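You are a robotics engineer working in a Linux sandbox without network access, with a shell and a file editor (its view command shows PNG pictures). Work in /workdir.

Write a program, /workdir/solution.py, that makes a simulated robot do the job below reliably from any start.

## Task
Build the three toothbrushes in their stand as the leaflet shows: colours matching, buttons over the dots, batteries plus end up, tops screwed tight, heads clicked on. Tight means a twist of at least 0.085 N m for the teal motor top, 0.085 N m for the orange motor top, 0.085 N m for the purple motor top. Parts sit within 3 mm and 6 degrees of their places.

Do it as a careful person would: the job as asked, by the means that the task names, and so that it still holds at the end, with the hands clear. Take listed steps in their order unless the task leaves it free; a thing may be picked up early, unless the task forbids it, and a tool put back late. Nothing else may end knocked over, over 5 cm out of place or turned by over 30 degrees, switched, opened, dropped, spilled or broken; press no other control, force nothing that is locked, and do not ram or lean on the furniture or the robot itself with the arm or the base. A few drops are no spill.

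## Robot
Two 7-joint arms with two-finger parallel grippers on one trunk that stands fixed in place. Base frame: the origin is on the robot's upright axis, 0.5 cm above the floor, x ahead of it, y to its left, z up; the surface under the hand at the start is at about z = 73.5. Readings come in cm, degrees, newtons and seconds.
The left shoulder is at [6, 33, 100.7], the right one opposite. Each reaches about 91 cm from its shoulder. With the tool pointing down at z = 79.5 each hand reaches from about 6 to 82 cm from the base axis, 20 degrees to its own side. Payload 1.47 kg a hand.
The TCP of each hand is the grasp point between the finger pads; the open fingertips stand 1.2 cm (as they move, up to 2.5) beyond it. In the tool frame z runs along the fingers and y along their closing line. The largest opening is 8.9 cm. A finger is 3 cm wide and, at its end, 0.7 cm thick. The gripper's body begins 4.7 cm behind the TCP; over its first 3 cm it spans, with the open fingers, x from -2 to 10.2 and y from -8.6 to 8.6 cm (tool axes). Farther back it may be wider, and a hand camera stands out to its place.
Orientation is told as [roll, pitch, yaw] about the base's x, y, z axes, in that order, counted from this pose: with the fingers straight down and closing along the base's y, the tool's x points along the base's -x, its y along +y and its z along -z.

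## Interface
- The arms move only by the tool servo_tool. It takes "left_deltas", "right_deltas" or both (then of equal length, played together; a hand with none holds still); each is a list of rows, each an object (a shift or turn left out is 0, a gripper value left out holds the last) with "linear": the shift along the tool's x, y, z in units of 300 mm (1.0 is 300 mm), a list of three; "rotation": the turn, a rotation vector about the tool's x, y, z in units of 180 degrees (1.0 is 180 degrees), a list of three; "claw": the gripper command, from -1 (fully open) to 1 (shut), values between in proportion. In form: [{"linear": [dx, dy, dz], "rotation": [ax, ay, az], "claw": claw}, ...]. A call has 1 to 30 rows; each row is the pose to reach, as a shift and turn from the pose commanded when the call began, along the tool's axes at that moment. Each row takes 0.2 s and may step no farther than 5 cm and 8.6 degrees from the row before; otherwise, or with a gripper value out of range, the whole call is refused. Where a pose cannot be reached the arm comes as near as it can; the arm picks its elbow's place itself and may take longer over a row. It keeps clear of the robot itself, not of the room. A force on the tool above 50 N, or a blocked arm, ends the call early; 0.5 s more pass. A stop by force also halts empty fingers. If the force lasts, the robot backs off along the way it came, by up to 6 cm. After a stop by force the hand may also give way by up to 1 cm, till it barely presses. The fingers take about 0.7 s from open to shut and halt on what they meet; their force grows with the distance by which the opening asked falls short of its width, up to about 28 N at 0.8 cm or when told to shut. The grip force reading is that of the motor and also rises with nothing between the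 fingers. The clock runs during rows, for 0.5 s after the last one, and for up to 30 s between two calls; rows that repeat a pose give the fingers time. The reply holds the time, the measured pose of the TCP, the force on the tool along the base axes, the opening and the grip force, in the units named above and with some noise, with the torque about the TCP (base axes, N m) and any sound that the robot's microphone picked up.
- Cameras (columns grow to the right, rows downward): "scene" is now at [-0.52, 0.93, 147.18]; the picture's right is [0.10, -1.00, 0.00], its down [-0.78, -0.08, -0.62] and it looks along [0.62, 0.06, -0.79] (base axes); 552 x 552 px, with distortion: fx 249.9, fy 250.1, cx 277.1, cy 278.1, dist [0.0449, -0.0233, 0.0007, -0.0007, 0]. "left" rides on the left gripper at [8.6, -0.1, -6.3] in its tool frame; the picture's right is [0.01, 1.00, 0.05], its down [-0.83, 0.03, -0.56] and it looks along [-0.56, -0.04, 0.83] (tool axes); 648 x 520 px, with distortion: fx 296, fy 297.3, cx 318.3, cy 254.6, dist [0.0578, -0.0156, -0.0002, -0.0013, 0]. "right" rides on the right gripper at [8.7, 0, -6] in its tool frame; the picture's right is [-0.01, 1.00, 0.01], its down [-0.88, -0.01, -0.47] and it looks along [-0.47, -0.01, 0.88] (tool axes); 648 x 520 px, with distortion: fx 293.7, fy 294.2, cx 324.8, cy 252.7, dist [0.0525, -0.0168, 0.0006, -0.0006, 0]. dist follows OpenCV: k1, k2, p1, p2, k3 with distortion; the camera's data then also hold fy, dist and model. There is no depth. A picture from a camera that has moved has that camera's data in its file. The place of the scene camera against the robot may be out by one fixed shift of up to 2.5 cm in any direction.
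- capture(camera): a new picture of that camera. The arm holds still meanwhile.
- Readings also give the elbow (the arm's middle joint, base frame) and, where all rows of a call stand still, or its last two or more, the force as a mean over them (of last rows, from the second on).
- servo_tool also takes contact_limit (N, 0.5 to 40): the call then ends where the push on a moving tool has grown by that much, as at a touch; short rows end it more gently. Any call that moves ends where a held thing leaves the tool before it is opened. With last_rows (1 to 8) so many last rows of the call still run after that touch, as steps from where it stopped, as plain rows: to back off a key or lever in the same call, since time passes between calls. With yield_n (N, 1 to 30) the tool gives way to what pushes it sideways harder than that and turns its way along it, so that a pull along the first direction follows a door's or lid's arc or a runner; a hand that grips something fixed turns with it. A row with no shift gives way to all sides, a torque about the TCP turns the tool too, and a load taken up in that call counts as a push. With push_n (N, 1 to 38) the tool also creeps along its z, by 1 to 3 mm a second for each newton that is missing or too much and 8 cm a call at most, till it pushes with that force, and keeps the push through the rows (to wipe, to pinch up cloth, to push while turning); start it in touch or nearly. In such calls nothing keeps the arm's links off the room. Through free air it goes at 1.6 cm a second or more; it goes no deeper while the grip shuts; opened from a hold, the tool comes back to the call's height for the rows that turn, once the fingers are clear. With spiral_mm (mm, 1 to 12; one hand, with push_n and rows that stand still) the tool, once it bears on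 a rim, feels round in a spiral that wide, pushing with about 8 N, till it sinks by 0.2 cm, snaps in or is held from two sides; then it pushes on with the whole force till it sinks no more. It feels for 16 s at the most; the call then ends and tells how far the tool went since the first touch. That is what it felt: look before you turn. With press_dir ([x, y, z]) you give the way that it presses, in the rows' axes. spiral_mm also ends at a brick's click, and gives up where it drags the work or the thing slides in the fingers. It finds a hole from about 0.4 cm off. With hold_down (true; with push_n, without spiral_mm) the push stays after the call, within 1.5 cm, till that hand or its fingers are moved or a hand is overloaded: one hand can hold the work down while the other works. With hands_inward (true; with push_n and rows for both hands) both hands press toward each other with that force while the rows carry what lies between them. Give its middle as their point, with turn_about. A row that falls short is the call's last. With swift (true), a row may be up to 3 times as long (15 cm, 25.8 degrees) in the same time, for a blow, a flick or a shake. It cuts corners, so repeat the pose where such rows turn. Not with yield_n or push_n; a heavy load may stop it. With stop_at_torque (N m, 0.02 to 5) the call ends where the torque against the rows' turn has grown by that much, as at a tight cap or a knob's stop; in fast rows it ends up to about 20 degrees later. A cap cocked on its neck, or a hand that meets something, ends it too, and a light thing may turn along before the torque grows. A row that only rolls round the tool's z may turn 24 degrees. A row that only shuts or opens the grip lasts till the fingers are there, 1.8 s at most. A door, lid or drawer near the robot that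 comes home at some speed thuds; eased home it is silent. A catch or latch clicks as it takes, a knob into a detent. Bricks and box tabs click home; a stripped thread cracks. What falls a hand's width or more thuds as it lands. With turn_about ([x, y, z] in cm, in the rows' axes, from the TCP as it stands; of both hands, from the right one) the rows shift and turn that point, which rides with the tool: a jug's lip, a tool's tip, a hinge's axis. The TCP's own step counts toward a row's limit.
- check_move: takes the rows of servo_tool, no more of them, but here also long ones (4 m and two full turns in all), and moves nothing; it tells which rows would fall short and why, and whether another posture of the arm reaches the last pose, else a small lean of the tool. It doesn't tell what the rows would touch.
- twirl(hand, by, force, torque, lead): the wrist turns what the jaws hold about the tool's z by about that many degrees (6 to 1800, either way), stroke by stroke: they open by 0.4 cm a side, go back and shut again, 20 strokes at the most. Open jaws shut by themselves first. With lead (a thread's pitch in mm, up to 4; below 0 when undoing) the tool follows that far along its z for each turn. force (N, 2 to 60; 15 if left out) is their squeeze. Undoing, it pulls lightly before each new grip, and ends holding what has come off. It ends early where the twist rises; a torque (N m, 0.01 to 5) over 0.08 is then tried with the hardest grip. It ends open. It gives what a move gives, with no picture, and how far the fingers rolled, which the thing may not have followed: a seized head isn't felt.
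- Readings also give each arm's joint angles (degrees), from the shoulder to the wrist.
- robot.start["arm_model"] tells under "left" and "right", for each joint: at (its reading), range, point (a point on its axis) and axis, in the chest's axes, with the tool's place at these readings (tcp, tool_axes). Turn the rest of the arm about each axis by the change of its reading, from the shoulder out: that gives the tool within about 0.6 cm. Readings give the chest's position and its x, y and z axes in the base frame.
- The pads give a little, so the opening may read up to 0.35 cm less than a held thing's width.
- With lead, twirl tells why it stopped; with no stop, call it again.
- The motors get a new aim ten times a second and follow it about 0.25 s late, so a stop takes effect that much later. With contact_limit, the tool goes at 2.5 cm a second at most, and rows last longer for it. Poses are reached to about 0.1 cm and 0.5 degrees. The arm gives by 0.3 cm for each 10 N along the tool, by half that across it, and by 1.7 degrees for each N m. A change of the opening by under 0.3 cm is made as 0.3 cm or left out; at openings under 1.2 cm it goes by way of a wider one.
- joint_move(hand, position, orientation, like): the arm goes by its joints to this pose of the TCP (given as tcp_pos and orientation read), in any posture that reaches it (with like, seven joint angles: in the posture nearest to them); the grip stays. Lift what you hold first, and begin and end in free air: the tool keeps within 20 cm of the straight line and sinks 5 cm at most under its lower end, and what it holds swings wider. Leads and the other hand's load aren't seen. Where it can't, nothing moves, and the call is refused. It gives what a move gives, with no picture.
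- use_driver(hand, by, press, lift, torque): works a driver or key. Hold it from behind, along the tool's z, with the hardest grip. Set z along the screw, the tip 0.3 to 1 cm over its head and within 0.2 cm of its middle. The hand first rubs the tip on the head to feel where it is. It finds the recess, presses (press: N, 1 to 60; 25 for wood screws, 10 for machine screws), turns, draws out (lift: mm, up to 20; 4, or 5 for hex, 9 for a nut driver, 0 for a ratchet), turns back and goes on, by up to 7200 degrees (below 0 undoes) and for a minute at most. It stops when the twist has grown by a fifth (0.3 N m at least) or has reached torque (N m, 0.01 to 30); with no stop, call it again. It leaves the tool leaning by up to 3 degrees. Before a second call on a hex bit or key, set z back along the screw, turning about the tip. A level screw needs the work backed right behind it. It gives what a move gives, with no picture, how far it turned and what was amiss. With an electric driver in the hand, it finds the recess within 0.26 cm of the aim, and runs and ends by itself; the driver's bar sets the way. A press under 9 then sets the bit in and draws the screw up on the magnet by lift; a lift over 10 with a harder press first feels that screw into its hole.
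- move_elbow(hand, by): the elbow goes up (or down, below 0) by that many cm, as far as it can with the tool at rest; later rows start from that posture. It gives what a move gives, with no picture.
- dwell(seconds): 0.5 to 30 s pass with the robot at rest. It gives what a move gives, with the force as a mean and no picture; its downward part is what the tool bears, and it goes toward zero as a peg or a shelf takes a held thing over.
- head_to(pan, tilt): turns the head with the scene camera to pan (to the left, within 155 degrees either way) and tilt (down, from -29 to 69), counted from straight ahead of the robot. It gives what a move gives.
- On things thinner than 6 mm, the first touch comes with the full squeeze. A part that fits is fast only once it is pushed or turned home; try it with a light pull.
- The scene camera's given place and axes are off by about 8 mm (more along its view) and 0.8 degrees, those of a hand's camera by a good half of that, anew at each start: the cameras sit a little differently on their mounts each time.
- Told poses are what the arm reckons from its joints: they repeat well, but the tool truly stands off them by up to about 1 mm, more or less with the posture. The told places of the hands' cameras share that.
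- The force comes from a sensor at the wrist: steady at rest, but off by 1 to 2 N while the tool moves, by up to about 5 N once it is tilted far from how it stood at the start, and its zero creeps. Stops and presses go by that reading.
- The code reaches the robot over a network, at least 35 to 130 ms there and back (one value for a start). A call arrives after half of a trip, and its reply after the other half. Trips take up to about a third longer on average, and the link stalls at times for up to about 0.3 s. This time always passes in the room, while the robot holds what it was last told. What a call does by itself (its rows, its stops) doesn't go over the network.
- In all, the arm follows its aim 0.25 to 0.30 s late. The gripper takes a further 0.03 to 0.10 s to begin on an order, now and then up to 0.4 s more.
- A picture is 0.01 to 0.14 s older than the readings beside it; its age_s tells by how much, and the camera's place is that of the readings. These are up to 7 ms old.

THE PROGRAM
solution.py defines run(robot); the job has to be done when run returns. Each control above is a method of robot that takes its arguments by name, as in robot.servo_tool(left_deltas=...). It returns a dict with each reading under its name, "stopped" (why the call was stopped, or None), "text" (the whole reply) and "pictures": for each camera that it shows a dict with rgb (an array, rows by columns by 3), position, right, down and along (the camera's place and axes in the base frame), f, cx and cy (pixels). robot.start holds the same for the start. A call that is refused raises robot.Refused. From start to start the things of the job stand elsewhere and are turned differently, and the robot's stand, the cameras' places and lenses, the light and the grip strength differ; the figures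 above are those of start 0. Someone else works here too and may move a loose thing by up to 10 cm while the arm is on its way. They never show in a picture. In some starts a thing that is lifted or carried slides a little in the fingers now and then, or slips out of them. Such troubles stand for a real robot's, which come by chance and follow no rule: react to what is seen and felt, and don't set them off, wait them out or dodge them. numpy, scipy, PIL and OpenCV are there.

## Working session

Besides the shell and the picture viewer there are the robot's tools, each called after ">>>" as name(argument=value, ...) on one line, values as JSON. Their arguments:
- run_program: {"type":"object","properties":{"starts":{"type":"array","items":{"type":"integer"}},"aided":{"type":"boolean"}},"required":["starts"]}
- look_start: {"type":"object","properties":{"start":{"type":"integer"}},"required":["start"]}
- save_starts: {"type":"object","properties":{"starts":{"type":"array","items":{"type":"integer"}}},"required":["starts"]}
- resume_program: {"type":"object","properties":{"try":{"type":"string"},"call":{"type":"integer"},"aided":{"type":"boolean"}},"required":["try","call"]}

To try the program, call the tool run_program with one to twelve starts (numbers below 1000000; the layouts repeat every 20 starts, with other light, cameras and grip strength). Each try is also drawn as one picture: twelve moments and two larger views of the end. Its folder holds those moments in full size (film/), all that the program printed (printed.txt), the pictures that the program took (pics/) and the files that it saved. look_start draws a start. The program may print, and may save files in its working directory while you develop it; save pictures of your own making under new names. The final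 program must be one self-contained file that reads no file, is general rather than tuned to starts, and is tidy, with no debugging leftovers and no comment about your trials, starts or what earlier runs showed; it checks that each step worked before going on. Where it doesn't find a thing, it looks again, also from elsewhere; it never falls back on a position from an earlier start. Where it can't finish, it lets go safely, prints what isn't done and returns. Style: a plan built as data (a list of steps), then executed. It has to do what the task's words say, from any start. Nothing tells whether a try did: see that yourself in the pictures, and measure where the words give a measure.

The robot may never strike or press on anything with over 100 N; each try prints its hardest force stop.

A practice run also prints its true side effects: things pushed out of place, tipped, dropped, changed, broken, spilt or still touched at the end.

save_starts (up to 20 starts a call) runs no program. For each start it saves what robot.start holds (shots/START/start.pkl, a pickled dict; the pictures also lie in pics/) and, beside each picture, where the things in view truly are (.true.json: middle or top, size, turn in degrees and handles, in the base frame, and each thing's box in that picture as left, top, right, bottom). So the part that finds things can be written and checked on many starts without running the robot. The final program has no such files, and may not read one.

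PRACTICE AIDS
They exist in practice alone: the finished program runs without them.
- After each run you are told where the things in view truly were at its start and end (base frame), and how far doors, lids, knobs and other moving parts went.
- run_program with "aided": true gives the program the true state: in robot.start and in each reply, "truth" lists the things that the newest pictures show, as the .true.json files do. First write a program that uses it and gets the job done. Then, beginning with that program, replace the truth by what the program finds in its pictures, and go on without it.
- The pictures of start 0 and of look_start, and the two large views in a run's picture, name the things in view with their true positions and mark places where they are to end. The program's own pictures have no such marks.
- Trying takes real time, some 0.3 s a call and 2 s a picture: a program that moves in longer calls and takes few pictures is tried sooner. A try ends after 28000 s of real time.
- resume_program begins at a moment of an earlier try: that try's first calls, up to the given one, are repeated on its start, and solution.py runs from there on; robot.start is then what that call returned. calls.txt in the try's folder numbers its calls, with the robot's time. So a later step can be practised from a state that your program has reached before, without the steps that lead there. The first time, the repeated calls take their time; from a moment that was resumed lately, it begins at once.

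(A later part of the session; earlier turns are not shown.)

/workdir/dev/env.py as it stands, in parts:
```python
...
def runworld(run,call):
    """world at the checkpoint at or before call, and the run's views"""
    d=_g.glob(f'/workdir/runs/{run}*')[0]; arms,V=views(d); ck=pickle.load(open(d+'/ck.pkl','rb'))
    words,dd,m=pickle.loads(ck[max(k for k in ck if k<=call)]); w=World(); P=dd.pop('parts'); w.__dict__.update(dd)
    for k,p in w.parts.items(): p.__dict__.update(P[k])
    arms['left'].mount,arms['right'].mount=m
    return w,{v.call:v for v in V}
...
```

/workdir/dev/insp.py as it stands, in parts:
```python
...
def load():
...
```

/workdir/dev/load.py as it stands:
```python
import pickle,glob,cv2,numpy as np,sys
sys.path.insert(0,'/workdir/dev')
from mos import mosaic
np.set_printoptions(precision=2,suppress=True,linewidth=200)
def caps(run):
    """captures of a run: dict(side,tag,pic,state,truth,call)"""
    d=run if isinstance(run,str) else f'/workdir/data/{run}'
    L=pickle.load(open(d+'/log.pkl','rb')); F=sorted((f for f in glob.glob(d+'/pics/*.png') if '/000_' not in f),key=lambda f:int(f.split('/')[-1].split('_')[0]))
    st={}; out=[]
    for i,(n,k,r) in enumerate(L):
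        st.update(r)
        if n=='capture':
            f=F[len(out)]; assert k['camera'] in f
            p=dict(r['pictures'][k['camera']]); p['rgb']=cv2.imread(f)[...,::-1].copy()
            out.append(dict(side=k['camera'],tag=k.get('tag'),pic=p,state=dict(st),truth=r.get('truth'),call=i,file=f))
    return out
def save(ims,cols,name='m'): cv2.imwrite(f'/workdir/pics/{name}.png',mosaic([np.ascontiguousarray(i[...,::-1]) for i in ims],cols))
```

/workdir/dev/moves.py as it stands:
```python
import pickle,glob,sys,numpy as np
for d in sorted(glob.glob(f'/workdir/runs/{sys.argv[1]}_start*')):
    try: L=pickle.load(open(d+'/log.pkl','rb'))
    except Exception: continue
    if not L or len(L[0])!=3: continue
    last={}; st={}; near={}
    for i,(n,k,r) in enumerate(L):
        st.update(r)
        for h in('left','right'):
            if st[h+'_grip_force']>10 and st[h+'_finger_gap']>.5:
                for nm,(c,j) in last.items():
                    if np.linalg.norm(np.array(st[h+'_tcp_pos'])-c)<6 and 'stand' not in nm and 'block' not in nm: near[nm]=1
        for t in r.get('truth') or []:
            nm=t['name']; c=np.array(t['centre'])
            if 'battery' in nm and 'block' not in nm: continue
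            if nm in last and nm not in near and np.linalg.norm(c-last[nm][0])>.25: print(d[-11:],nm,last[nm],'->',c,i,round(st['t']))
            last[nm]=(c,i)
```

>>> run_program(starts=[107,110,112,113,115,116,117,118,119,104,105,106], aided=true)

```text
start 107: the program ran to its end; ended at 1508 s after 916 calls; force stops 0; side effects: none; picture: runs/025_start107/film.png
truly, at the start (base frame, cm): toothbrush stand middle [57.9, 1.8, 76.1], turned 69.0 degrees; teal toothbrush handle middle [41.9, 18.4, 77.9], turned -100.0 degrees; toothbrush battery middle [52.7, 23.2, 76.8], turned 96.0 degrees; orange toothbrush handle middle [46.4, 3.5, 77.9], turned 137.0 degrees; toothbrush battery middle [41.2, 28.1, 76.8], turned 128.0 degrees; purple toothbrush handle middle [67.6, 1.6, 77.9], turned 8.0 degrees; toothbrush battery middle [70.3, 29.6, 76.8], turned -13.0 degrees; teal motor top middle [58.7, -32.5, 75.5], turned -149.0 degrees; teal brush head middle [76.8, -11.9, 78.8], turned -117.0 degrees; orange motor top middle [59.6, -15.9, 75.5], turned -163.0 degrees; orange brush head middle [72.9, -22.0, 78.8], turned -107.0 degrees; purple motor top middle [51.2, -26.2, 75.5], turned -44.0 degrees; purple brush head middle [75.5, -14.8, 78.8], turned -119.0 degrees; battery block middle [53.8, 29.8, 75.2], turned -34.0 degrees
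truly, at the end (base frame, cm): toothbrush stand middle [57.9, 1.8, 76.1], turned 69.0 degrees; teal toothbrush handle middle [54.9, -4.9, 79.5], turned 70.0 degrees; orange toothbrush handle middle [57.5, 2.0, 79.5], turned 69.0 degrees; purple toothbrush handle middle [60.1, 8.8, 79.5], turned 70.0 degrees; teal motor top middle [54.9, -4.9, 85.1], turned 14.0 degrees; teal brush head middle [55.1, -5.0, 89.6], turned 68.0 degrees; orange motor top middle [57.5, 2.0, 85.1], turned -97.0 degrees; orange brush head middle [57.7, 1.9, 89.6], turned 71.0 degrees; purple motor top middle [60.1, 8.8, 85.1], turned -125.0 degrees; purple brush head middle [60.3, 8.7, 89.6], turned 70.0 degrees; battery block middle [53.8, 29.8, 75.2], turned -34.0 degrees
Could not put the purple brush's battery in, plus end up: the seat of the purple brush's battery has moved.
Could not screw the purple brush's top tight: servo_tool was refused: the rows must be a list of 1 to 30 entries.
Could not screw the purple brush's top tight: servo_tool was refused: the rows must be a list of 1 to 30 entries.
All done.

start 110: the program ran to its end; ended at 1470 s after 880 calls; force stops 0; side effects: none; picture: runs/025_start110/film.png
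truly, at the start (base frame, cm): toothbrush stand middle [45.6, -10.2, 75.9], turned 72.0 degrees; teal toothbrush handle middle [66.9, 41.2, 77.7], turned -179.0 degrees; toothbrush battery middle [47.1, 29.9, 76.6], turned 7.0 degrees; orange toothbrush handle middle [58.3, 30.7, 77.7], turned -132.0 degrees; toothbrush battery middle [70.6, 6.2, 76.6], turned -152.0 degrees; purple toothbrush handle middle [62.0, 5.2, 77.7], turned -145.0 degrees; toothbrush battery middle [68.2, 10.8, 76.6], turned -18.0 degrees; teal motor top middle [58.1, -10.8, 75.3], turned 70.0 degrees; teal brush head middle [56.0, -34.2, 78.7], turned -126.0 degrees; orange motor top middle [32.6, -18.4, 75.3], turned 91.0 degrees; orange brush head middle [57.0, -28.7, 78.7], turned -127.0 degrees; purple motor top middle [60.2, -5.3, 75.3], turned -8.0 degrees; purple brush head middle [60.6, -24.1, 78.7], turned -117.0 degrees; peg block middle [56.9, -29.9, 75.4], turned -115.0 degrees; battery block middle [65.0, 21.5, 75.0], turned -139.0 degrees
truly, at the end (base frame, cm): toothbrush stand middle [45.7, -10.1, 75.9], turned 71.0 degrees; teal toothbrush handle middle [43.0, -16.9, 79.3], turned 72.0 degrees; toothbrush battery middle [47.6, -3.0, 81.6], turned -61.0 degrees; orange toothbrush handle middle [45.3, -10.0, 79.3], turned 71.0 degrees; toothbrush battery middle [43.0, -16.8, 81.6], turned -165.0 degrees; purple toothbrush handle middle [47.6, -3.1, 79.3], turned 73.0 degrees; toothbrush battery middle [45.3, -10.0, 81.6], turned -36.0 degrees; teal motor top middle [43.0, -16.9, 84.8], turned 178.0 degrees; teal brush head middle [43.2, -17.0, 89.3], turned 71.0 degrees; orange motor top middle [45.3, -10.0, 84.8], turned -134.0 degrees; orange brush head middle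 [45.5, -10.1, 89.3], turned 71.0 degrees; purple motor top middle [47.6, -3.1, 84.8], turned 36.0 degrees; purple brush head middle [47.8, -3.2, 89.3], turned 72.0 degrees; peg block middle [56.9, -29.9, 75.4], turned -115.0 degrees
Could not stand the teal brush's handle in its socket: the teal brush's handle has moved.
Could not stand the teal brush's handle in its socket: the teal brush's handle has moved.
Could not put the orange brush's battery in, plus end up: the orange brush's battery has moved.
Could not set the purple brush's head on: the purple brush's head has moved.
All done.

start 112: the program ran to its end; ended at 1462 s after 906 calls; force stops 0; side effects: none; picture: runs/025_start112/film.png
truly, at the start (base frame, cm): toothbrush stand middle [51.8, -1.4, 75.3], turned -96.0 degrees; teal toothbrush handle middle [32.8, 0.7, 77.3], turned -66.0 degrees; toothbrush battery middle [67.5, 20.2, 76.0], turned -65.0 degrees; orange toothbrush handle middle [40.3, 1.2, 77.3], turned -71.0 degrees; toothbrush battery middle [35.5, 25.0, 76.0], turned -123.0 degrees; purple toothbrush handle middle [64.9, 6.8, 77.3], turned -8.0 degrees; toothbrush battery middle [53.8, 32.2, 76.0], turned -47.0 degrees; teal motor top middle [58.7, -15.5, 74.6], turned 140.0 degrees; teal brush head middle [58.9, -27.2, 78.2], turned -114.0 degrees; orange motor top middle [46.1, -43.4, 74.6], turned 68.0 degrees; orange brush head middle [58.4, -36.1, 78.2], turned -95.0 degrees; purple motor top middle [37.9, -6.0, 74.6], turned 157.0 degrees; purple brush head middle [59.4, -30.5, 78.2], turned -55.0 degrees; battery block middle [59.4, 23.9, 76.0], turned -107.0 degrees; peg block middle [58.1, -32.7, 74.6], turned -91.0 degrees
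truly, at the end (base frame, cm): toothbrush stand middle [51.7, -1.4, 75.3], turned -96.0 degrees; teal toothbrush handle middle [53.0, 6.5, 79.0], turned -95.0 degrees; toothbrush battery middle [53.0, 6.4, 81.5], turned -95.0 degrees; orange toothbrush handle middle [52.2, -1.4, 79.0], turned -95.0 degrees; toothbrush battery middle [52.2, -1.4, 81.5], turned -133.0 degrees; purple toothbrush handle middle [51.4, -9.3, 79.0], turned -95.0 degrees; toothbrush battery middle [51.4, -9.3, 81.5], turned -115.0 degrees; teal motor top middle [53.0, 6.5, 84.9], turned -96.0 degrees; teal brush head middle [52.7, 6.5, 89.9], turned -95.0 degrees; orange motor top middle [52.2, -1.4, 84.9], turned -26.0 degrees; orange brush head middle [52.0, -1.4, 89.9], turned -96.0 degrees; purple motor top middle [51.4, -9.3, 84.9], turned 19.0 degrees; purple brush head middle [51.2, -9.3, 89.9], turned -95.0 degrees; peg block middle [58.1, -32.7, 74.6], turned -91.0 degrees; battery block middle [59.4, 23.9, 76.0], turned -107.0 degrees
Could not screw the teal brush's top tight: servo_tool was refused: the rows must be a list of 1 to 30 entries.
Could not screw the teal brush's top tight: servo_tool was refused: the rows must be a list of 1 to 30 entries.
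Could not set the purple brush's top on: the purple brush's top has moved.
Could not turn the button of the purple brush's handle over its dot: the stand has moved.
All done.

start 113: the program ran to its end; ended at 1411 s after 933 calls; force stops 0; side effects: none; picture: runs/025_start113/film.png
truly, at the start (base frame, cm): toothbrush stand middle [49.6, -0.9, 76.2], turned 118.0 degrees; teal toothbrush handle middle [33.6, 22.6, 78.3], turned -104.0 degrees; toothbrush battery middle [38.1, 20.5, 77.0], turned -38.0 degrees; orange toothbrush handle middle [66.6, 3.7, 78.3], turned 90.0 degrees; toothbrush battery middle [45.5, 17.8, 77.0], turned 107.0 degrees; purple toothbrush handle middle [69.9, 21.6, 78.3], turned 158.0 degrees; toothbrush battery middle [53.6, 30.6, 77.0], turned 26.0 degrees; teal motor top middle [39.1, -20.1, 75.6], turned -148.0 degrees; teal brush head middle [72.8, -27.3, 79.2], turned -74.0 degrees; orange motor top middle [59.6, -38.1, 75.6], turned -159.0 degrees; orange brush head middle [69.7, -22.5, 79.2], turned -87.0 degrees; purple motor top middle [41.0, -27.7, 75.6], turned -128.0 degrees; purple brush head middle [71.6, -33.4, 79.2], turned -87.0 degrees; battery block middle [55.5, 20.2, 75.3], turned -60.0 degrees; peg block middle [72.2, -27.3, 75.6], turned -87.0 degrees
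truly, at the end (base frame, cm): toothbrush stand middle [49.6, -0.9, 76.2], turned 118.0 degrees; teal toothbrush handle middle [53.0, -8.1, 80.0], turned 120.0 degrees; orange toothbrush handle middle [49.2, -1.1, 80.0], turned 117.0 degrees; toothbrush battery middle [49.2, -1.0, 82.6], turned 125.0 degrees; purple toothbrush handle middle [45.5, 6.0, 80.0], turned 118.0 degrees; toothbrush battery middle [45.5, 6.0, 82.6], turned 10.0 degrees; teal motor top middle [53.0, -8.1, 86.0], turned -161.0 degrees; teal brush head middle [53.2, -8.0, 91.0], turned 118.0 degrees; orange motor top middle [49.2, -1.1, 86.0], turned 1.0 degrees; orange brush head middle [49.5, -1.0, 91.0], turned 119.0 degrees; purple motor top middle [45.5, 6.0, 86.0], turned -1.0 degrees; purple brush head middle [45.7, 6.1, 91.0], turned 118.0 degrees; battery block middle [55.5, 20.2, 75.3], turned -60.0 degrees
Could not stand the teal brush's handle in its socket: the teal brush's handle has moved.
Could not put the teal brush's battery in, plus end up: the stand has moved.
Could not screw the teal brush's top tight: servo_tool was refused: the rows must be a list of 1 to 30 entries.
Could not screw the teal brush's top tight: servo_tool was refused: the rows must be a list of 1 to 30 entries.
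Could not set the orange brush's head on: the stand has moved.
All done.

start 115: the program ran to its end; ended at 1586 s after 1045 calls; force stops 0; side effects: none; picture: runs/025_start115/film.png
truly, at the start (base frame, cm): toothbrush stand middle [46.8, 7.5, 75.2], turned -1.0 degrees; teal toothbrush handle middle [37.9, 22.6, 77.1], turned -74.0 degrees; toothbrush battery middle [42.6, 29.6, 75.9], turned -121.0 degrees; orange toothbrush handle middle [34.7, 42.1, 77.1], turned -93.0 degrees; toothbrush battery middle [58.3, 39.3, 75.9], turned -49.0 degrees; purple toothbrush handle middle [40.1, 36.7, 77.1], turned 43.0 degrees; toothbrush battery middle [58.5, 23.3, 75.9], turned 120.0 degrees; teal motor top middle [44.5, -7.7, 74.6], turned 8.0 degrees; teal brush head middle [44.1, -20.2, 78.0], turned -48.0 degrees; orange motor top middle [56.6, -14.2, 74.6], turned -172.0 degrees; orange brush head middle [45.2, -22.7, 78.0], turned -27.0 degrees; purple motor top middle [59.1, -20.5, 74.6], turned 39.0 degrees; purple brush head middle [39.1, -19.6, 78.0], turned -26.0 degrees; battery block middle [51.6, 30.8, 74.4], turned -80.0 degrees; peg block middle [42.6, -21.1, 74.7], turned -40.0 degrees
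truly, at the end (base frame, cm): toothbrush stand middle [48.6, 4.1, 75.2], turned 10.0 degrees; teal toothbrush handle middle [41.5, 3.1, 78.6], turned 11.0 degrees; orange toothbrush handle middle [48.5, 4.5, 78.6], turned 14.0 degrees; purple toothbrush handle middle [55.6, 5.7, 78.6], turned 9.0 degrees; teal motor top middle [41.5, 3.1, 84.0], turned 155.0 degrees; teal brush head middle [41.5, 2.9, 88.6], turned 10.0 degrees; orange motor top middle [48.5, 4.5, 84.0], turned 32.0 degrees; orange brush head middle [48.7, 4.3, 88.6], turned 16.0 degrees; purple motor top middle [55.6, 5.7, 84.0], turned -139.0 degrees; purple brush head middle [55.7, 5.6, 88.6], turned 12.0 degrees; battery block middle [51.6, 30.8, 74.4], turned -80.0 degrees; peg block middle [42.6, -21.1, 74.7], turned -40.0 degrees
Could not put the purple brush's battery in, plus end up: the purple brush's battery slipped out of the fingers.
Could not put the purple brush's battery in, plus end up: the purple brush's battery has moved.
Could not put the teal brush's battery in, plus end up: the teal brush's battery has moved.
Could not screw the purple brush's top tight: servo_tool was refused: the rows must be a list of 1 to 30 entries.
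Could not screw the purple brush's top tight: servo_tool was refused: the rows must be a list of 1 to 30 entries.
Could not set the orange brush's top on: the orange brush's top has moved.
Could not see that the button of the purple brush's handle is still over its dot: the stand has moved.
All done.

start 116: the program ran to its end; ended at 1452 s after 843 calls; force stops 0; side effects: none; picture: runs/025_start116/film.png
truly, at the start (base frame, cm): toothbrush stand middle [62.7, -0.9, 75.2], turned -60.0 degrees; teal toothbrush handle middle [40.7, 27.7, 76.9], turned 154.0 degrees; toothbrush battery middle [40.5, 15.2, 75.8], turned -16.0 degrees; orange toothbrush handle middle [42.7, 19.7, 76.9], turned 46.0 degrees; toothbrush battery middle [52.3, 11.3, 75.8], turned 13.0 degrees; purple toothbrush handle middle [63.4, 32.9, 76.9], turned -91.0 degrees; toothbrush battery middle [33.5, 26.4, 75.8], turned 89.0 degrees; teal motor top middle [55.7, -47.7, 74.6], turned -152.0 degrees; teal brush head middle [43.4, -14.7, 77.8], turned -50.0 degrees; orange motor top middle [66.0, -25.2, 74.6], turned 97.0 degrees; orange brush head middle [47.6, -21.3, 77.8], turned -28.0 degrees; purple motor top middle [46.7, 1.1, 74.6], turned 166.0 degrees; purple brush head middle [50.7, -23.5, 77.8], turned -71.0 degrees; battery block middle [57.5, 25.2, 75.8], turned -40.0 degrees; peg block middle [48.4, -19.9, 74.7], turned -64.0 degrees
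truly, at the end (base frame, cm): toothbrush stand middle [62.7, -0.7, 75.2], turned -60.0 degrees; teal toothbrush handle middle [59.6, 5.4, 78.4], turned -60.0 degrees; orange toothbrush handle middle [63.1, -0.5, 78.4], turned -60.0 degrees; purple toothbrush handle middle [66.6, -6.6, 78.4], turned -61.0 degrees; teal motor top middle [59.6, 5.4, 83.7], turned -44.0 degrees; teal brush head middle [59.4, 5.3, 88.0], turned -61.0 degrees; orange motor top middle [63.1, -0.5, 83.7], turned -58.0 degrees; orange brush head middle [62.9, -0.6, 88.0], turned -60.0 degrees; purple motor top middle [66.6, -6.6, 83.7], turned -51.0 degrees; purple brush head middle [66.4, -6.7, 88.0], turned -61.0 degrees; battery block middle [57.5, 25.2, 75.8], turned -40.0 degrees; peg block middle [48.4, -19.9, 74.7], turned -64.0 degrees
Could not screw the purple brush's top tight: servo_tool was refused: the rows must be a list of 1 to 30 entries.
Could not screw the purple brush's top tight: servo_tool was refused: the rows must be a list of 1 to 30 entries.
All done.

start 117: the program ran to its end; ended at 1430 s after 902 calls; force stops 0; side effects: none; picture: runs/025_start117/film.png
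truly, at the start (base frame, cm): toothbrush stand middle [46.0, 7.0, 76.0], turned 175.0 degrees; teal toothbrush handle middle [47.6, -17.3, 77.8], turned -145.0 degrees; toothbrush battery middle [66.4, 32.8, 76.7], turned 12.0 degrees; orange toothbrush handle middle [49.2, 36.8, 77.8], turned -59.0 degrees; toothbrush battery middle [68.8, -6.9, 76.7], turned 126.0 degrees; purple toothbrush handle middle [33.2, 19.5, 77.8], turned -104.0 degrees; toothbrush battery middle [43.0, -1.0, 76.7], turned -132.0 degrees; teal motor top middle [53.5, -2.7, 75.5], turned 96.0 degrees; teal brush head middle [55.4, -21.7, 78.7], turned -73.0 degrees; orange motor top middle [33.7, -14.8, 75.4], turned -136.0 degrees; orange brush head middle [59.8, -24.6, 78.7], turned -55.0 degrees; purple motor top middle [41.5, -23.1, 75.5], turned 106.0 degrees; purple brush head middle [63.4, -30.9, 78.7], turned -29.0 degrees; peg block middle [60.8, -25.6, 75.5], turned -55.0 degrees; battery block middle [61.3, 24.9, 75.2], turned -37.0 degrees
truly, at the end (base frame, cm): toothbrush stand middle [45.8, 7.3, 76.0], turned 175.0 degrees; teal toothbrush handle middle [52.6, 6.3, 79.3], turned 174.0 degrees; orange toothbrush handle middle [45.8, 6.9, 79.3], turned 175.0 degrees; purple toothbrush handle middle [38.7, 7.6, 79.3], turned 175.0 degrees; teal motor top middle [52.6, 6.3, 84.6], turned -54.0 degrees; teal brush head middle [52.7, 6.5, 89.0], turned 174.0 degrees; orange motor top middle [45.8, 6.9, 84.6], turned 156.0 degrees; orange brush head middle [45.8, 7.1, 89.0], turned 175.0 degrees; purple motor top middle [38.7, 7.6, 84.6], turned 100.0 degrees; purple brush head middle [38.8, 7.8, 89.0], turned 175.0 degrees; peg block middle [60.8, -25.6, 75.5], turned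 -55.0 degrees; battery block middle [61.3, 24.9, 75.2], turned -37.0 degrees
Could not set the teal brush's head on: the teal brush's head did not go down to its seat.
All done.

start 118: the program ran to its end; ended at 924 s after 644 calls; force stops 0; side effects: none; picture: runs/025_start118/film.png
truly, at the start (base frame, cm): toothbrush stand middle [49.8, -20.4, 76.2], turned -125.0 degrees; teal toothbrush handle middle [64.4, -13.8, 78.2], turned -91.0 degrees; toothbrush battery middle [62.5, -2.7, 77.0], turned 79.0 degrees; orange toothbrush handle middle [41.8, 25.2, 78.2], turned 5.0 degrees; toothbrush battery middle [51.5, -3.0, 77.0], turned 171.0 degrees; purple toothbrush handle middle [35.1, 10.7, 78.2], turned 123.0 degrees; toothbrush battery middle [64.9, 3.8, 77.0], turned 85.0 degrees; teal motor top middle [61.4, -33.0, 75.6], turned 66.0 degrees; teal brush head middle [52.9, -34.5, 79.2], turned -77.0 degrees; orange motor top middle [35.7, -36.6, 75.6], turned 175.0 degrees; orange brush head middle [48.1, -42.9, 79.2], turned -118.0 degrees; purple motor top middle [33.1, -23.3, 75.6], turned -48.0 degrees; purple brush head middle [51.1, -39.5, 79.2], turned -84.0 degrees; battery block middle [50.8, 9.7, 75.3], turned -105.0 degrees; peg block middle [51.3, -40.5, 75.7], turned -115.0 degrees; leaflet middle [77.3, -24.3, 87.6], turned -94.0 degrees
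truly, at the end (base frame, cm): toothbrush stand middle [49.8, -20.4, 76.2], turned -125.0 degrees; teal toothbrush handle middle [54.6, -14.3, 79.9], turned -125.0 degrees; orange toothbrush handle middle [50.1, -20.6, 79.9], turned -127.0 degrees; toothbrush battery middle [45.6, -27.0, 82.4], turned 124.0 degrees; purple toothbrush handle middle [45.6, -27.1, 79.9], turned -127.0 degrees; toothbrush battery middle [50.0, -20.6, 82.4], turned 26.0 degrees; teal motor top middle [55.9, -14.8, 86.3], turned 177.0 degrees; teal brush head middle [52.9, -34.5, 79.2], turned -77.0 degrees; orange motor top middle [35.7, -36.6, 75.6], turned 175.0 degrees; orange brush head middle [48.1, -42.9, 79.2], turned -118.0 degrees; purple motor top middle [33.1, -23.3, 75.6], turned -48.0 degrees; purple brush head middle [51.1, -39.5, 79.2], turned -84.0 degrees; peg block middle [51.3, -40.5, 75.7], turned -115.0 degrees
Could not stand the purple brush's handle in its socket: the arm stopped (right hand): the held thing left the tool; the commanded pose is now the measured one.
Could not set the teal brush's top on: the teal brush's top slipped out of the fingers.
Could not set the teal brush's top on: the teal brush's top is not to be seen.
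Could not set the teal brush's top on: the teal brush's top is not to be seen.
Could not set the teal brush's top on: the teal brush's top is not to be seen.
Not done: set the teal brush's top on; screw the teal brush's top tight; turn the button of the teal brush's handle over its dot; set the orange brush's top on; screw the orange brush's top tight; turn the button of the orange brush's handle over its dot; set the purple brush's top on; screw the purple brush's top tight; turn the button of the purple brush's handle over its dot; set the teal brush's head on; click the teal brush's head home; set the orange brush's head on; click the orange brush's head home; set the purple brush's head on; click the purple brush's head home; see that the button of the teal brush's handle is still over its dot; see that the button of the orange brush's handle is still over its dot; see that the button of the purple brush's handle is still over its dot

start 119: the program ran to its end; ended at 1409 s after 895 calls; force stops 0; side effects: none; picture: runs/025_start119/film.png
truly, at the start (base frame, cm): toothbrush stand middle [71.8, -5.1, 75.1], turned 12.0 degrees; teal toothbrush handle middle [78.3, 11.9, 77.0], turned 84.0 degrees; toothbrush battery middle [49.6, 18.5, 75.9], turned 108.0 degrees; orange toothbrush handle middle [52.3, 5.1, 77.0], turned -167.0 degrees; toothbrush battery middle [52.2, 26.3, 75.9], turned -19.0 degrees; purple toothbrush handle middle [70.7, 12.7, 77.0], turned -179.0 degrees; toothbrush battery middle [57.6, 19.8, 75.9], turned 167.0 degrees; teal motor top middle [55.6, -26.2, 74.5], turned 52.0 degrees; teal brush head middle [65.8, -23.9, 78.0], turned -99.0 degrees; orange motor top middle [51.2, -16.0, 74.5], turned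 -128.0 degrees; orange brush head middle [68.7, -21.4, 78.0], turned -116.0 degrees; purple motor top middle [64.2, -34.8, 74.5], turned -107.0 degrees; purple brush head middle [71.5, -16.3, 78.0], turned -123.0 degrees
truly, at the end (base frame, cm): toothbrush stand middle [71.9, -5.1, 75.1], turned 12.0 degrees; teal toothbrush handle middle [64.4, -6.2, 78.7], turned 13.0 degrees; orange toothbrush handle middle [71.8, -4.7, 78.7], turned 13.0 degrees; purple toothbrush handle middle [79.2, -3.2, 78.7], turned 13.0 degrees; toothbrush battery middle [64.4, -6.2, 81.1], turned 135.0 degrees; teal motor top middle [64.4, -6.2, 84.4], turned -57.0 degrees; teal brush head middle [64.5, -6.5, 89.1], turned 12.0 degrees; orange motor top middle [71.8, -4.7, 84.4], turned -85.0 degrees; orange brush head middle [71.9, -4.9, 89.1], turned 12.0 degrees; purple motor top middle [79.2, -3.2, 84.4], turned -29.0 degrees; purple brush head middle [79.2, -3.4, 89.1], turned 11.0 degrees
All done.

start 104: the program ran to its end; ended at 1514 s after 970 calls; force stops 0; side effects: none; picture: runs/025_start104/film.png
truly, at the start (base frame, cm): toothbrush stand middle [47.4, -4.5, 76.6], turned 101.0 degrees; teal toothbrush handle middle [63.2, -16.4, 78.6], turned 119.0 degrees; toothbrush battery middle [66.0, 0.4, 77.4], turned -125.0 degrees; orange toothbrush handle middle [50.9, 25.2, 78.6], turned -35.0 degrees; toothbrush battery middle [70.0, 23.7, 77.4], turned 94.0 degrees; purple toothbrush handle middle [61.6, 7.5, 78.6], turned 41.0 degrees; toothbrush battery middle [59.8, 36.3, 77.4], turned 87.0 degrees; teal motor top middle [42.2, -37.4, 75.9], turned 172.0 degrees; teal brush head middle [51.2, -24.5, 79.6], turned -87.0 degrees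; orange motor top middle [44.6, -26.3, 75.9], turned 171.0 degrees; orange brush head middle [57.7, -34.5, 79.6], turned -36.0 degrees; purple motor top middle [71.9, -16.5, 75.9], turned -97.0 degrees; purple brush head middle [52.7, -29.8, 79.6], turned -69.0 degrees; peg block middle [54.8, -29.7, 76.0], turned -74.0 degrees; battery block middle [62.6, 22.9, 75.6], turned -65.0 degrees
truly, at the end (base frame, cm): toothbrush stand middle [47.4, -4.4, 76.6], turned 101.0 degrees; teal toothbrush handle middle [48.6, -12.3, 80.3], turned 101.0 degrees; orange toothbrush handle middle [47.0, -4.5, 80.3], turned 101.0 degrees; purple toothbrush handle middle [45.5, 3.4, 80.3], turned 101.0 degrees; toothbrush battery middle [45.4, 3.3, 82.9], turned 91.0 degrees; teal motor top middle [48.6, -12.3, 86.4], turned -81.0 degrees; teal brush head middle [48.8, -12.3, 91.4], turned 101.0 degrees; orange motor top middle [47.0, -4.5, 86.4], turned -92.0 degrees; orange brush head middle [47.3, -4.5, 91.4], turned 101.0 degrees; purple motor top middle [45.5, 3.4, 86.4], turned -152.0 degrees; purple brush head middle [45.7, 3.4, 91.4], turned 101.0 degrees; peg block middle [54.8, -29.7, 76.0], turned -74.0 degrees
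Could not stand the teal brush's handle in its socket: the teal brush's handle has moved.
Could not screw the teal brush's top tight: servo_tool was refused: the rows must be a list of 1 to 30 entries.
Could not screw the teal brush's top tight: servo_tool was refused: the rows must be a list of 1 to 30 entries.
Could not screw the teal brush's top tight: servo_tool was refused: the rows must be a list of 1 to 30 entries.
Could not set the purple brush's top on: the purple brush's top has moved.
All done.

start 105: the program ran to its end; ended at 1463 s after 870 calls; force stops 0; side effects: none; picture: runs/025_start105/film.png
truly, at the start (base frame, cm): toothbrush stand middle [34.1, -11.9, 74.9], turned -52.0 degrees; teal toothbrush handle middle [43.6, 26.6, 76.8], turned -9.0 degrees; toothbrush battery middle [31.6, 31.8, 75.6], turned -45.0 degrees; orange toothbrush handle middle [32.5, 19.0, 76.8], turned -7.0 degrees; toothbrush battery middle [25.6, 11.5, 75.6], turned 179.0 degrees; purple toothbrush handle middle [36.3, 24.2, 76.8], turned -38.0 degrees; toothbrush battery middle [37.5, 16.1, 75.6], turned 80.0 degrees; teal motor top middle [32.7, -31.0, 74.2], turned -135.0 degrees; teal brush head middle [51.2, -28.1, 77.7], turned -113.0 degrees; orange motor top middle [53.9, -4.1, 74.2], turned -127.0 degrees; orange brush head middle [53.1, -25.5, 77.7], turned -108.0 degrees; purple motor top middle [53.1, -15.7, 74.2], turned -110.0 degrees; purple brush head middle [51.3, -31.6, 77.7], turned -131.0 degrees; peg block middle [51.4, -28.2, 74.2], turned -113.0 degrees; battery block middle [54.1, 16.4, 73.9], turned -81.0 degrees; leaflet middle [72.5, 1.5, 86.3], turned -90.0 degrees
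truly, at the end (base frame, cm): toothbrush stand middle [34.1, -11.9, 74.9], turned -52.0 degrees; teal toothbrush handle middle [29.7, -5.5, 78.5], turned -53.0 degrees; orange toothbrush handle middle [34.5, -11.6, 78.5], turned -53.0 degrees; purple toothbrush handle middle [39.3, -17.7, 78.5], turned -53.0 degrees; teal motor top middle [29.7, -5.5, 84.3], turned 64.0 degrees; teal brush head middle [29.5, -5.6, 89.2], turned -51.0 degrees; orange motor top middle [34.5, -11.6, 84.3], turned -83.0 degrees; orange brush head middle [34.3, -11.7, 89.2], turned -52.0 degrees; purple motor top middle [39.3, -17.7, 84.3], turned -55.0 degrees; purple brush head middle [39.1, -17.9, 89.2], turned -52.0 degrees; peg block middle [51.4, -28.2, 74.2], turned -113.0 degrees
Could not screw the purple brush's top tight: servo_tool was refused: the rows must be a list of 1 to 30 entries.
Could not screw the purple brush's top tight: servo_tool was refused: the rows must be a list of 1 to 30 entries.
All done.

start 106: the program ran to its end; ended at 1383 s after 889 calls; force stops 0; side effects: none; picture: runs/025_start106/film.png
truly, at the start (base frame, cm): toothbrush stand middle [36.5, 1.4, 75.8], turned 104.0 degrees; teal toothbrush handle middle [52.0, 37.6, 77.7], turned -158.0 degrees; toothbrush battery middle [48.6, 4.7, 76.5], turned 96.0 degrees; orange toothbrush handle middle [50.8, -2.3, 77.7], turned -151.0 degrees; toothbrush battery middle [39.9, 27.9, 76.5], turned 18.0 degrees; purple toothbrush handle middle [54.1, -5.7, 77.7], turned 137.0 degrees; toothbrush battery middle [45.9, -5.1, 76.5], turned -157.0 degrees; teal motor top middle [49.5, -18.8, 75.2], turned -132.0 degrees; teal brush head middle [60.1, -22.6, 78.7],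 turned -88.0 degrees; orange motor top middle [48.6, 12.0, 75.2], turned 15.0 degrees; orange brush head middle [60.0, -12.5, 78.7], turned -93.0 degrees; purple motor top middle [55.2, -36.1, 75.2], turned 47.0 degrees; purple brush head middle [61.6, -15.2, 78.7], turned -88.0 degrees; peg block middle [61.7, -18.1, 75.3], turned -89.0 degrees; battery block middle [51.3, 23.6, 74.9], turned -85.0 degrees; leaflet middle [80.8, -11.5, 87.3], turned -77.0 degrees
truly, at the end (base frame, cm): toothbrush stand middle [36.5, 1.4, 75.8], turned 103.0 degrees; teal toothbrush handle middle [37.9, -5.9, 79.3], turned 104.0 degrees; orange toothbrush handle middle [36.1, 1.3, 79.3], turned 105.0 degrees; purple toothbrush handle middle [34.4, 8.5, 79.3], turned 104.0 degrees; teal motor top middle [37.9, -5.9, 84.9], turned -168.0 degrees; teal brush head middle [38.1, -5.9, 89.5], turned 102.0 degrees; orange motor top middle [36.1, 1.3, 84.9], turned -173.0 degrees; orange brush head middle [36.4, 1.4, 89.6], turned 104.0 degrees; purple motor top middle [34.4, 8.5, 84.9], turned -2.0 degrees; purple brush head middle [34.6, 8.6, 89.6], turned 105.0 degrees; battery block middle [51.3, 23.6, 74.9], turned -85.0 degrees
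Could not screw the teal brush's top tight: servo_tool was refused: the rows must be a list of 1 to 30 entries.
Could not screw the teal brush's top tight: servo_tool was refused: the rows must be a list of 1 to 30 entries.
Could not set the purple brush's top on: joint_move was refused: it found no way there; nothing moved.
Could not set the purple brush's top on: joint_move was refused: it found no way there; nothing moved.
All done.
```

```bash
cd /workdir; ./py moves.py 025; ./sm 025 'SETBACK|SLID|NUDGE|HEARD|CRASH|CHAOS|fingertips|left the tool' 170 | grep -v "1 to 30"
```

```text
25_start115 toothbrush stand (array([46.8,  7.4, 75.2]), 979) -> [50.   5.7 75.2] 980 1506
25_start115 toothbrush stand (array([50.1,  5.7, 75.2]), 986) -> [47.4  4.3 75.2] 987 1514
25_start115 toothbrush stand (array([47.4,  4.3, 75.2]), 989) -> [48.6  4.1 75.2] 990 1517
=== 025_start104
[91 137s] CHAOS teal handle [-9.3 -0.6  0. ] 6.28
[95 144s] SETBACK the teal handle has moved
[511 788s] CHAOS orange top [-4.13  7.75  0.  ] 3.41
[661 1042s] CHAOS purple top [-0.51  8.8   0.  ] 7.26
[666 1048s] SETBACK the purple top has moved
[677 1061s] CHAOS purple top [0.65 2.38 0.  ] -5.43
=== 025_start105
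[745 1238s] NUDGE purple head [0.15 0.08 0.71] [-0.4, -0.5, 6.6]
[782 1303s] NUDGE orange head [0.17 0.14 0.99] [-0.2, -1.1, 10.7]
[822 1374s] NUDGE teal head [0.05 0.06 0.64] [0.1, -0.8, 4.0]
=== 025_start106
[563 895s] SETBACK joint_move was refused: it found no way there; nothing moved
[603 953s] SETBACK joint_move was refused: it found no way there; nothing moved
=== 025_start107
[113 175s] CHAOS orange handle [ 1.83 -7.38  0.  ] 4.00
[200 321s] CHAOS stand [4.94 6.4  0.  ] 5.91
[213 337s] SETBACK the seat of the purple battery has moved
[236 374s] CHAOS purple battery [ 4.61 -2.59  0.  ] -7.50
=== 025_start110
[78 100s] CHAOS purple handle [2.75 0.18 0.  ] -8.06
[114 186s] NUDGE purple handle [-0.02 -0.03  0.03] [-4.7, 4.1, 10.9]
[123 197s] CHAOS orange handle [-1.87 -2.47  0.  ] 10.40
[175 284s] CHAOS teal handle [7.36 0.78 0.  ] 6.53
[179 290s] SETBACK the teal handle has moved
[209 332s] CHAOS teal handle [-5.83 -6.88  0.  ] -3.60
[213 338s] SETBACK the teal handle has moved
[303 481s] CHAOS orange battery [-2.29  6.36  0.  ] -2.47
[303 481s] CHAOS stand [-2.09 -6.5   0.  ] 1.57
[307 491s] SETBACK the orange battery has moved
[716 1198s] CHAOS purple head [ 4.36 -7.31  0.  ] 8.91
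[720 1205s] SETBACK the purple head has moved
[756 1267s] SLID purple head [0.45 0.71 3.25] [-0.18  0.    0.  ] 0.00 before ERR[0.05 0.02 0.08] yaw -0.8 tilt 0.2/0 after ERR[ 0.22 -0.04  0.08] yaw -0.8 tilt 0.2/0
=== 025_start112
[578 954s] CHAOS purple top [ 5.04 -8.    0.  ] -14.92
[583 962s] SETBACK the purple top has moved
[722 1188s] CHAOS stand [ 2.5  -2.19  0.  ] 2.92
[731 1200s] SETBACK the stand has moved
[755 1227s] CHAOS teal head [-2.15  7.99  0.  ] 9.90
[863 1401s] NUDGE purple head [0.21 0.1  1.03] [-0.8, -0.8, 9.1]
=== 025_start113
[91 135s] CHAOS teal handle [-2.14 -1.71  0.  ] -9.82
[95 143s] SETBACK the teal handle has moved
[220 334s] CHAOS teal battery [6.21 7.58 0.  ] 4.36
[251 395s] CHAOS stand [0.5 9.2 0. ] 12.26
[258 402s] SETBACK the stand has moved
[839 1295s] CHAOS stand [-0.59  7.6   0.  ] -14.90
[846 1304s] SETBACK the stand has moved
=== 025_start115
[105 158s] NUDGE purple handle [ 0.02 -0.02  1.68] [-5.0, 2.4, 9.1]
[111 165s] NUDGE purple handle [ 0.04 -0.07  1.87] [-5.0, 1.3, 10.3]
[117 173s] NUDGE purple handle [ 0.06  0.01 -0.  ] [-1.7, 0.9, 10.7]
[198 295s] CHAOS purple battery [-0.63 -8.83  0.  ] 12.04
[224 338s] STOP servo_tool stopped in row 7 (left hand): the held thing left the tool; the commanded pose is now the measured one
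[224 338s] SETBACK the purple battery slipped out of the fingers
[284 407s] CHAOS purple battery [-3.7   2.38  0.  ] 14.35
[288 411s] SETBACK the purple battery has moved
[373 547s] CHAOS teal battery [-2.9   4.58  0.  ] -9.54
[373 547s] CHAOS stand [-1.41  5.1   0.  ] 14.05
[377 554s] SETBACK the teal battery has moved
[610 906s] CHAOS orange top [-3.95 -0.4   0.  ] 5.42
[615 912s] SETBACK the orange top has moved
[740 1102s] CHAOS teal top [-3.65 -4.25  0.  ] -7.29
[976 1500s] CHAOS stand [-0.52  5.27  0.  ] 0.60
[982 1508s] SETBACK the stand has moved
=== 025_start116
[105 158s] NUDGE purple handle [ 0.01 -0.02 -0.02] [-6.6, 3.2, 11.0]
[573 1014s] NUDGE teal top [0.07 0.09 0.74] [-1.2, -0.2, 9.2]
[579 1024s] NUDGE teal top [-0.01 -0.03  0.79] [-2.0, -0.6, 10.6]
[585 1035s] NUDGE teal top [-0.01 -0.02  0.78] [-0.9, -0.3, 10.1]
=== 025_start117
[336 544s] NUDGE teal top [ 0.05 -0.06  0.82] [-0.1, -0.9, 8.9]
[695 1127s] NUDGE teal head [0.08 0.07 1.45] [-0.5, 1.3, 9.9]
[701 1135s] NUDGE teal head [-0.01  0.03  1.45] [-0.7, 1.4, 9.8]
[707 1143s] NUDGE teal head [0.05 0.02 1.44] [0.0, 1.5, 9.7]
[713 1151s] NUDGE teal head [ 0.01 -0.01  1.44] [-0.5, 1.6, 10.2]
[719 1159s] NUDGE teal head [ 0.03 -0.    1.45] [-0.2, 1.8, 10.2]
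[725 1167s] NUDGE teal head [-0.03 -0.04  1.47] [-0.1, 1.2, 10.2]
[731 1175s] NUDGE teal head [0.03 0.1  1.43] [-0.7, 1.6, 10.8]
[734 1177s] SETBACK the teal head did not go down to its seat
=== 025_start118
[172 270s] HEARD thud
[172 270s] STOP joint_move stopped (right hand): the held thing left the tool; the commanded pose is now the measured one
[172 270s] SETBACK the arm stopped (right hand): the held thing left the tool; the commanded pose is now the measured one
[459 712s] SETBACK the teal top slipped out of the fingers
[518 779s] SETBACK the teal top is not to be seen
[575 845s] SETBACK the teal top is not to be seen
[632 908s] SETBACK the teal top is not to be seen
=== 025_start119
```

```bash
cd /workdir && ./dg 025_start118 435 520 170; ./dg 025_start115 205 300 170; ./py - <<'E'
from env import *
w,V=runworld('025_start118',459)
L=pickle.load(open('/workdir/runs/025_start118/log.pkl','rb'))
for i in range(446,466):
    print(i,L[i][0],L[i][2].get('t'),[(t['centre'],t.get('tilt'),t['yaw']) for t in L[i][2].get('truth') or [] if t['name']=='teal motor top'],L[i][2].get('right_finger_gap'),L[i][2].get('right_tcp_pos'))
ks=[k for k in V if 450<k<470][:4]+[k for k in V if 510<k<=518][-2:]
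print(ks); save([V[k].rgb for k in ks],3)
E
```

```text
[437 675s] confirm purple battery 2 0.85 moved [-0.1  -0.04  0.02] [0.03 0.03 0.87] ERR[-0.02  0.01 -0.05] tilt 0.0/0
[437 675s] inspect purple battery [ 0.09 -0.06  0.02] [-0.04  0.04 75.87]
[437 675s] == set the teal top on cpu 67
[443 685s] confirm teal top 2 0.95 moved [ 0.02 -0.02 -0.01] [-0.    0.    0.53] ERR[ 0.02 -0.05 -0.05] tilt 98.3/99
[443 685s] route teal top [(3.7, 'right', 65, True, array([ 54.73, -14.28]))]
[448 696s] there teal top False 0.91 ERR[ 0.02 -0.05 -0.05] tilt 98.3/99
[450 700s] gap teal top 2.56 2.65 28.40 [-0.6, 0.2, 0.9]
[452 702s] gripped ERR[ 0.01 -0.01  0.04] tilt 98.3/99
[459 712s] SETBACK the teal top slipped out of the fingers
[518 779s] confirm teal top 2 0.44 moved [ 0.27 -0.14  0.94] [0.05 0.03 0.16] ERR[-0.92  0.41  0.34] tilt 0.1/29
[518 779s] SETBACK the teal top is not to be seen
[205 309s] confirm purple battery 2 0.00 moved [0. 0. 0.] [0. 0. 0.] ERR[-0.76  7.15  0.09] tilt 0.0/0
[215 326s] confirm purple battery 2 0.93 moved [ 0.03 -0.06 -0.02] [0.   0.   4.59] ERR[ 0.06 -0.05  0.08] tilt 0.0/0
[215 326s] route purple battery [(0.1, 'left', 0, True, array([54.05,  7.79]))]
[219 331s] there purple battery False 0.77 ERR[ 0.06 -0.05  0.08] tilt 0.0/0
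[221 335s] gap purple battery 1.32 1.34 28.10 [-0.3, 0.5, 0.4]
[223 336s] gripped ERR[ 0.06 -0.05  0.13] tilt 0.2/0
[224 338s] STOP servo_tool stopped in row 7 (left hand): the held thing left the tool; the commanded pose is now the measured one
[224 338s] SETBACK the purple battery slipped out of the fingers
[284 407s] confirm purple battery 2 0.95 moved [ 0.   -0.    0.01] [ 0.    0.   -0.17] ERR[ 0.02 -0.03  0.09] tilt 0.0/0
[284 407s] CHAOS purple battery [-3.7   2.38  0.  ] 14.35
[284 407s] route purple battery [(0.1, 'left', 0, True, array([54.02,  7.7 ]))]
[288 411s] there purple battery False 0.00 ERR[-3.67  2.35  0.09] tilt 0.0/0
[288 411s] SETBACK the purple battery has moved
446 joint_move 694.9 [([61.4, -33.0, 75.6], 99, 66.0)] 4.12 [60.97, -32.45, 84.6]
447 dwell 696.0 [([61.4, -33.0, 75.6], 99, 66.0)] 4.12 [60.94, -32.45, 84.6]
448 capture None [([61.4, -33.0, 75.6], 99, 66.0)] None None
449 servo_tool 699.5 [([61.4, -33.0, 75.6], 99, 66.0)] 4.12 [60.94, -32.49, 78.08]
450 servo_tool 700.5 [([61.4, -33.0, 75.6], 99, 67.0)] 2.56 [60.94, -32.39, 78.12]
451 dwell 701.6 [([61.4, -33.0, 75.6], 99, 67.0)] 2.56 [60.94, -32.39, 78.12]
452 capture None [([61.4, -33.0, 75.6], 99, 67.0)] None None
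453 servo_tool 703.7 [([61.4, -33.0, 82.0], 99, 67.0)] 2.56 [60.97, -32.44, 84.47]
454 joint_move 705.0 [([61.3, -33.1, 91.0], 99, 67.0)] 2.56 [60.9, -32.48, 93.51]
455 joint_move 707.2 [([64.4, 3.7, 87.1], 32, -128.0)] 2.36 [62.56, 2.06, 88.55]
456 joint_move 710.0 [([55.2, -14.5, 90.9], 5, 171.0)] 2.04 [52.27, -13.37, 91.16]
457 joint_move 710.9 [([55.2, -14.4, 89.5], 5, 171.0)] 2.04 [52.29, -13.38, 89.79]
458 dwell 712.0 [([55.2, -14.5, 89.5], 5, 171.0)] 2.04 [52.29, -13.38, 89.81]
459 capture None [([55.2, -14.5, 89.5], 5, 171.0)] None None
460 servo_tool 713.0 [([55.2, -14.5, 89.5], 5, 171.0)] 2.04 [52.29, -13.38, 89.8]
461 servo_tool 713.8 [([55.2, -14.5, 89.5], 5, 171.0)] 2.04 [52.29, -13.38, 89.8]
462 servo_tool 714.8 [([55.9, -14.8, 86.3], 29, 177.0)] 3.52 [52.29, -13.38, 89.81]
463 servo_tool 716.6 [([55.9, -14.8, 86.3], 29, 177.0)] 3.52 [52.27, -13.34, 95.34]
464 joint_move 718.9 [([55.9, -14.8, 86.3], 29, 177.0)] 3.52 [57.18, -1.79, 92.34]
465 joint_move 720.8 [([55.9, -14.8, 86.3], 29, 177.0)] 3.52 [46.23, -15.05, 86.61]
[452, 459, 468, 515, 518]
```

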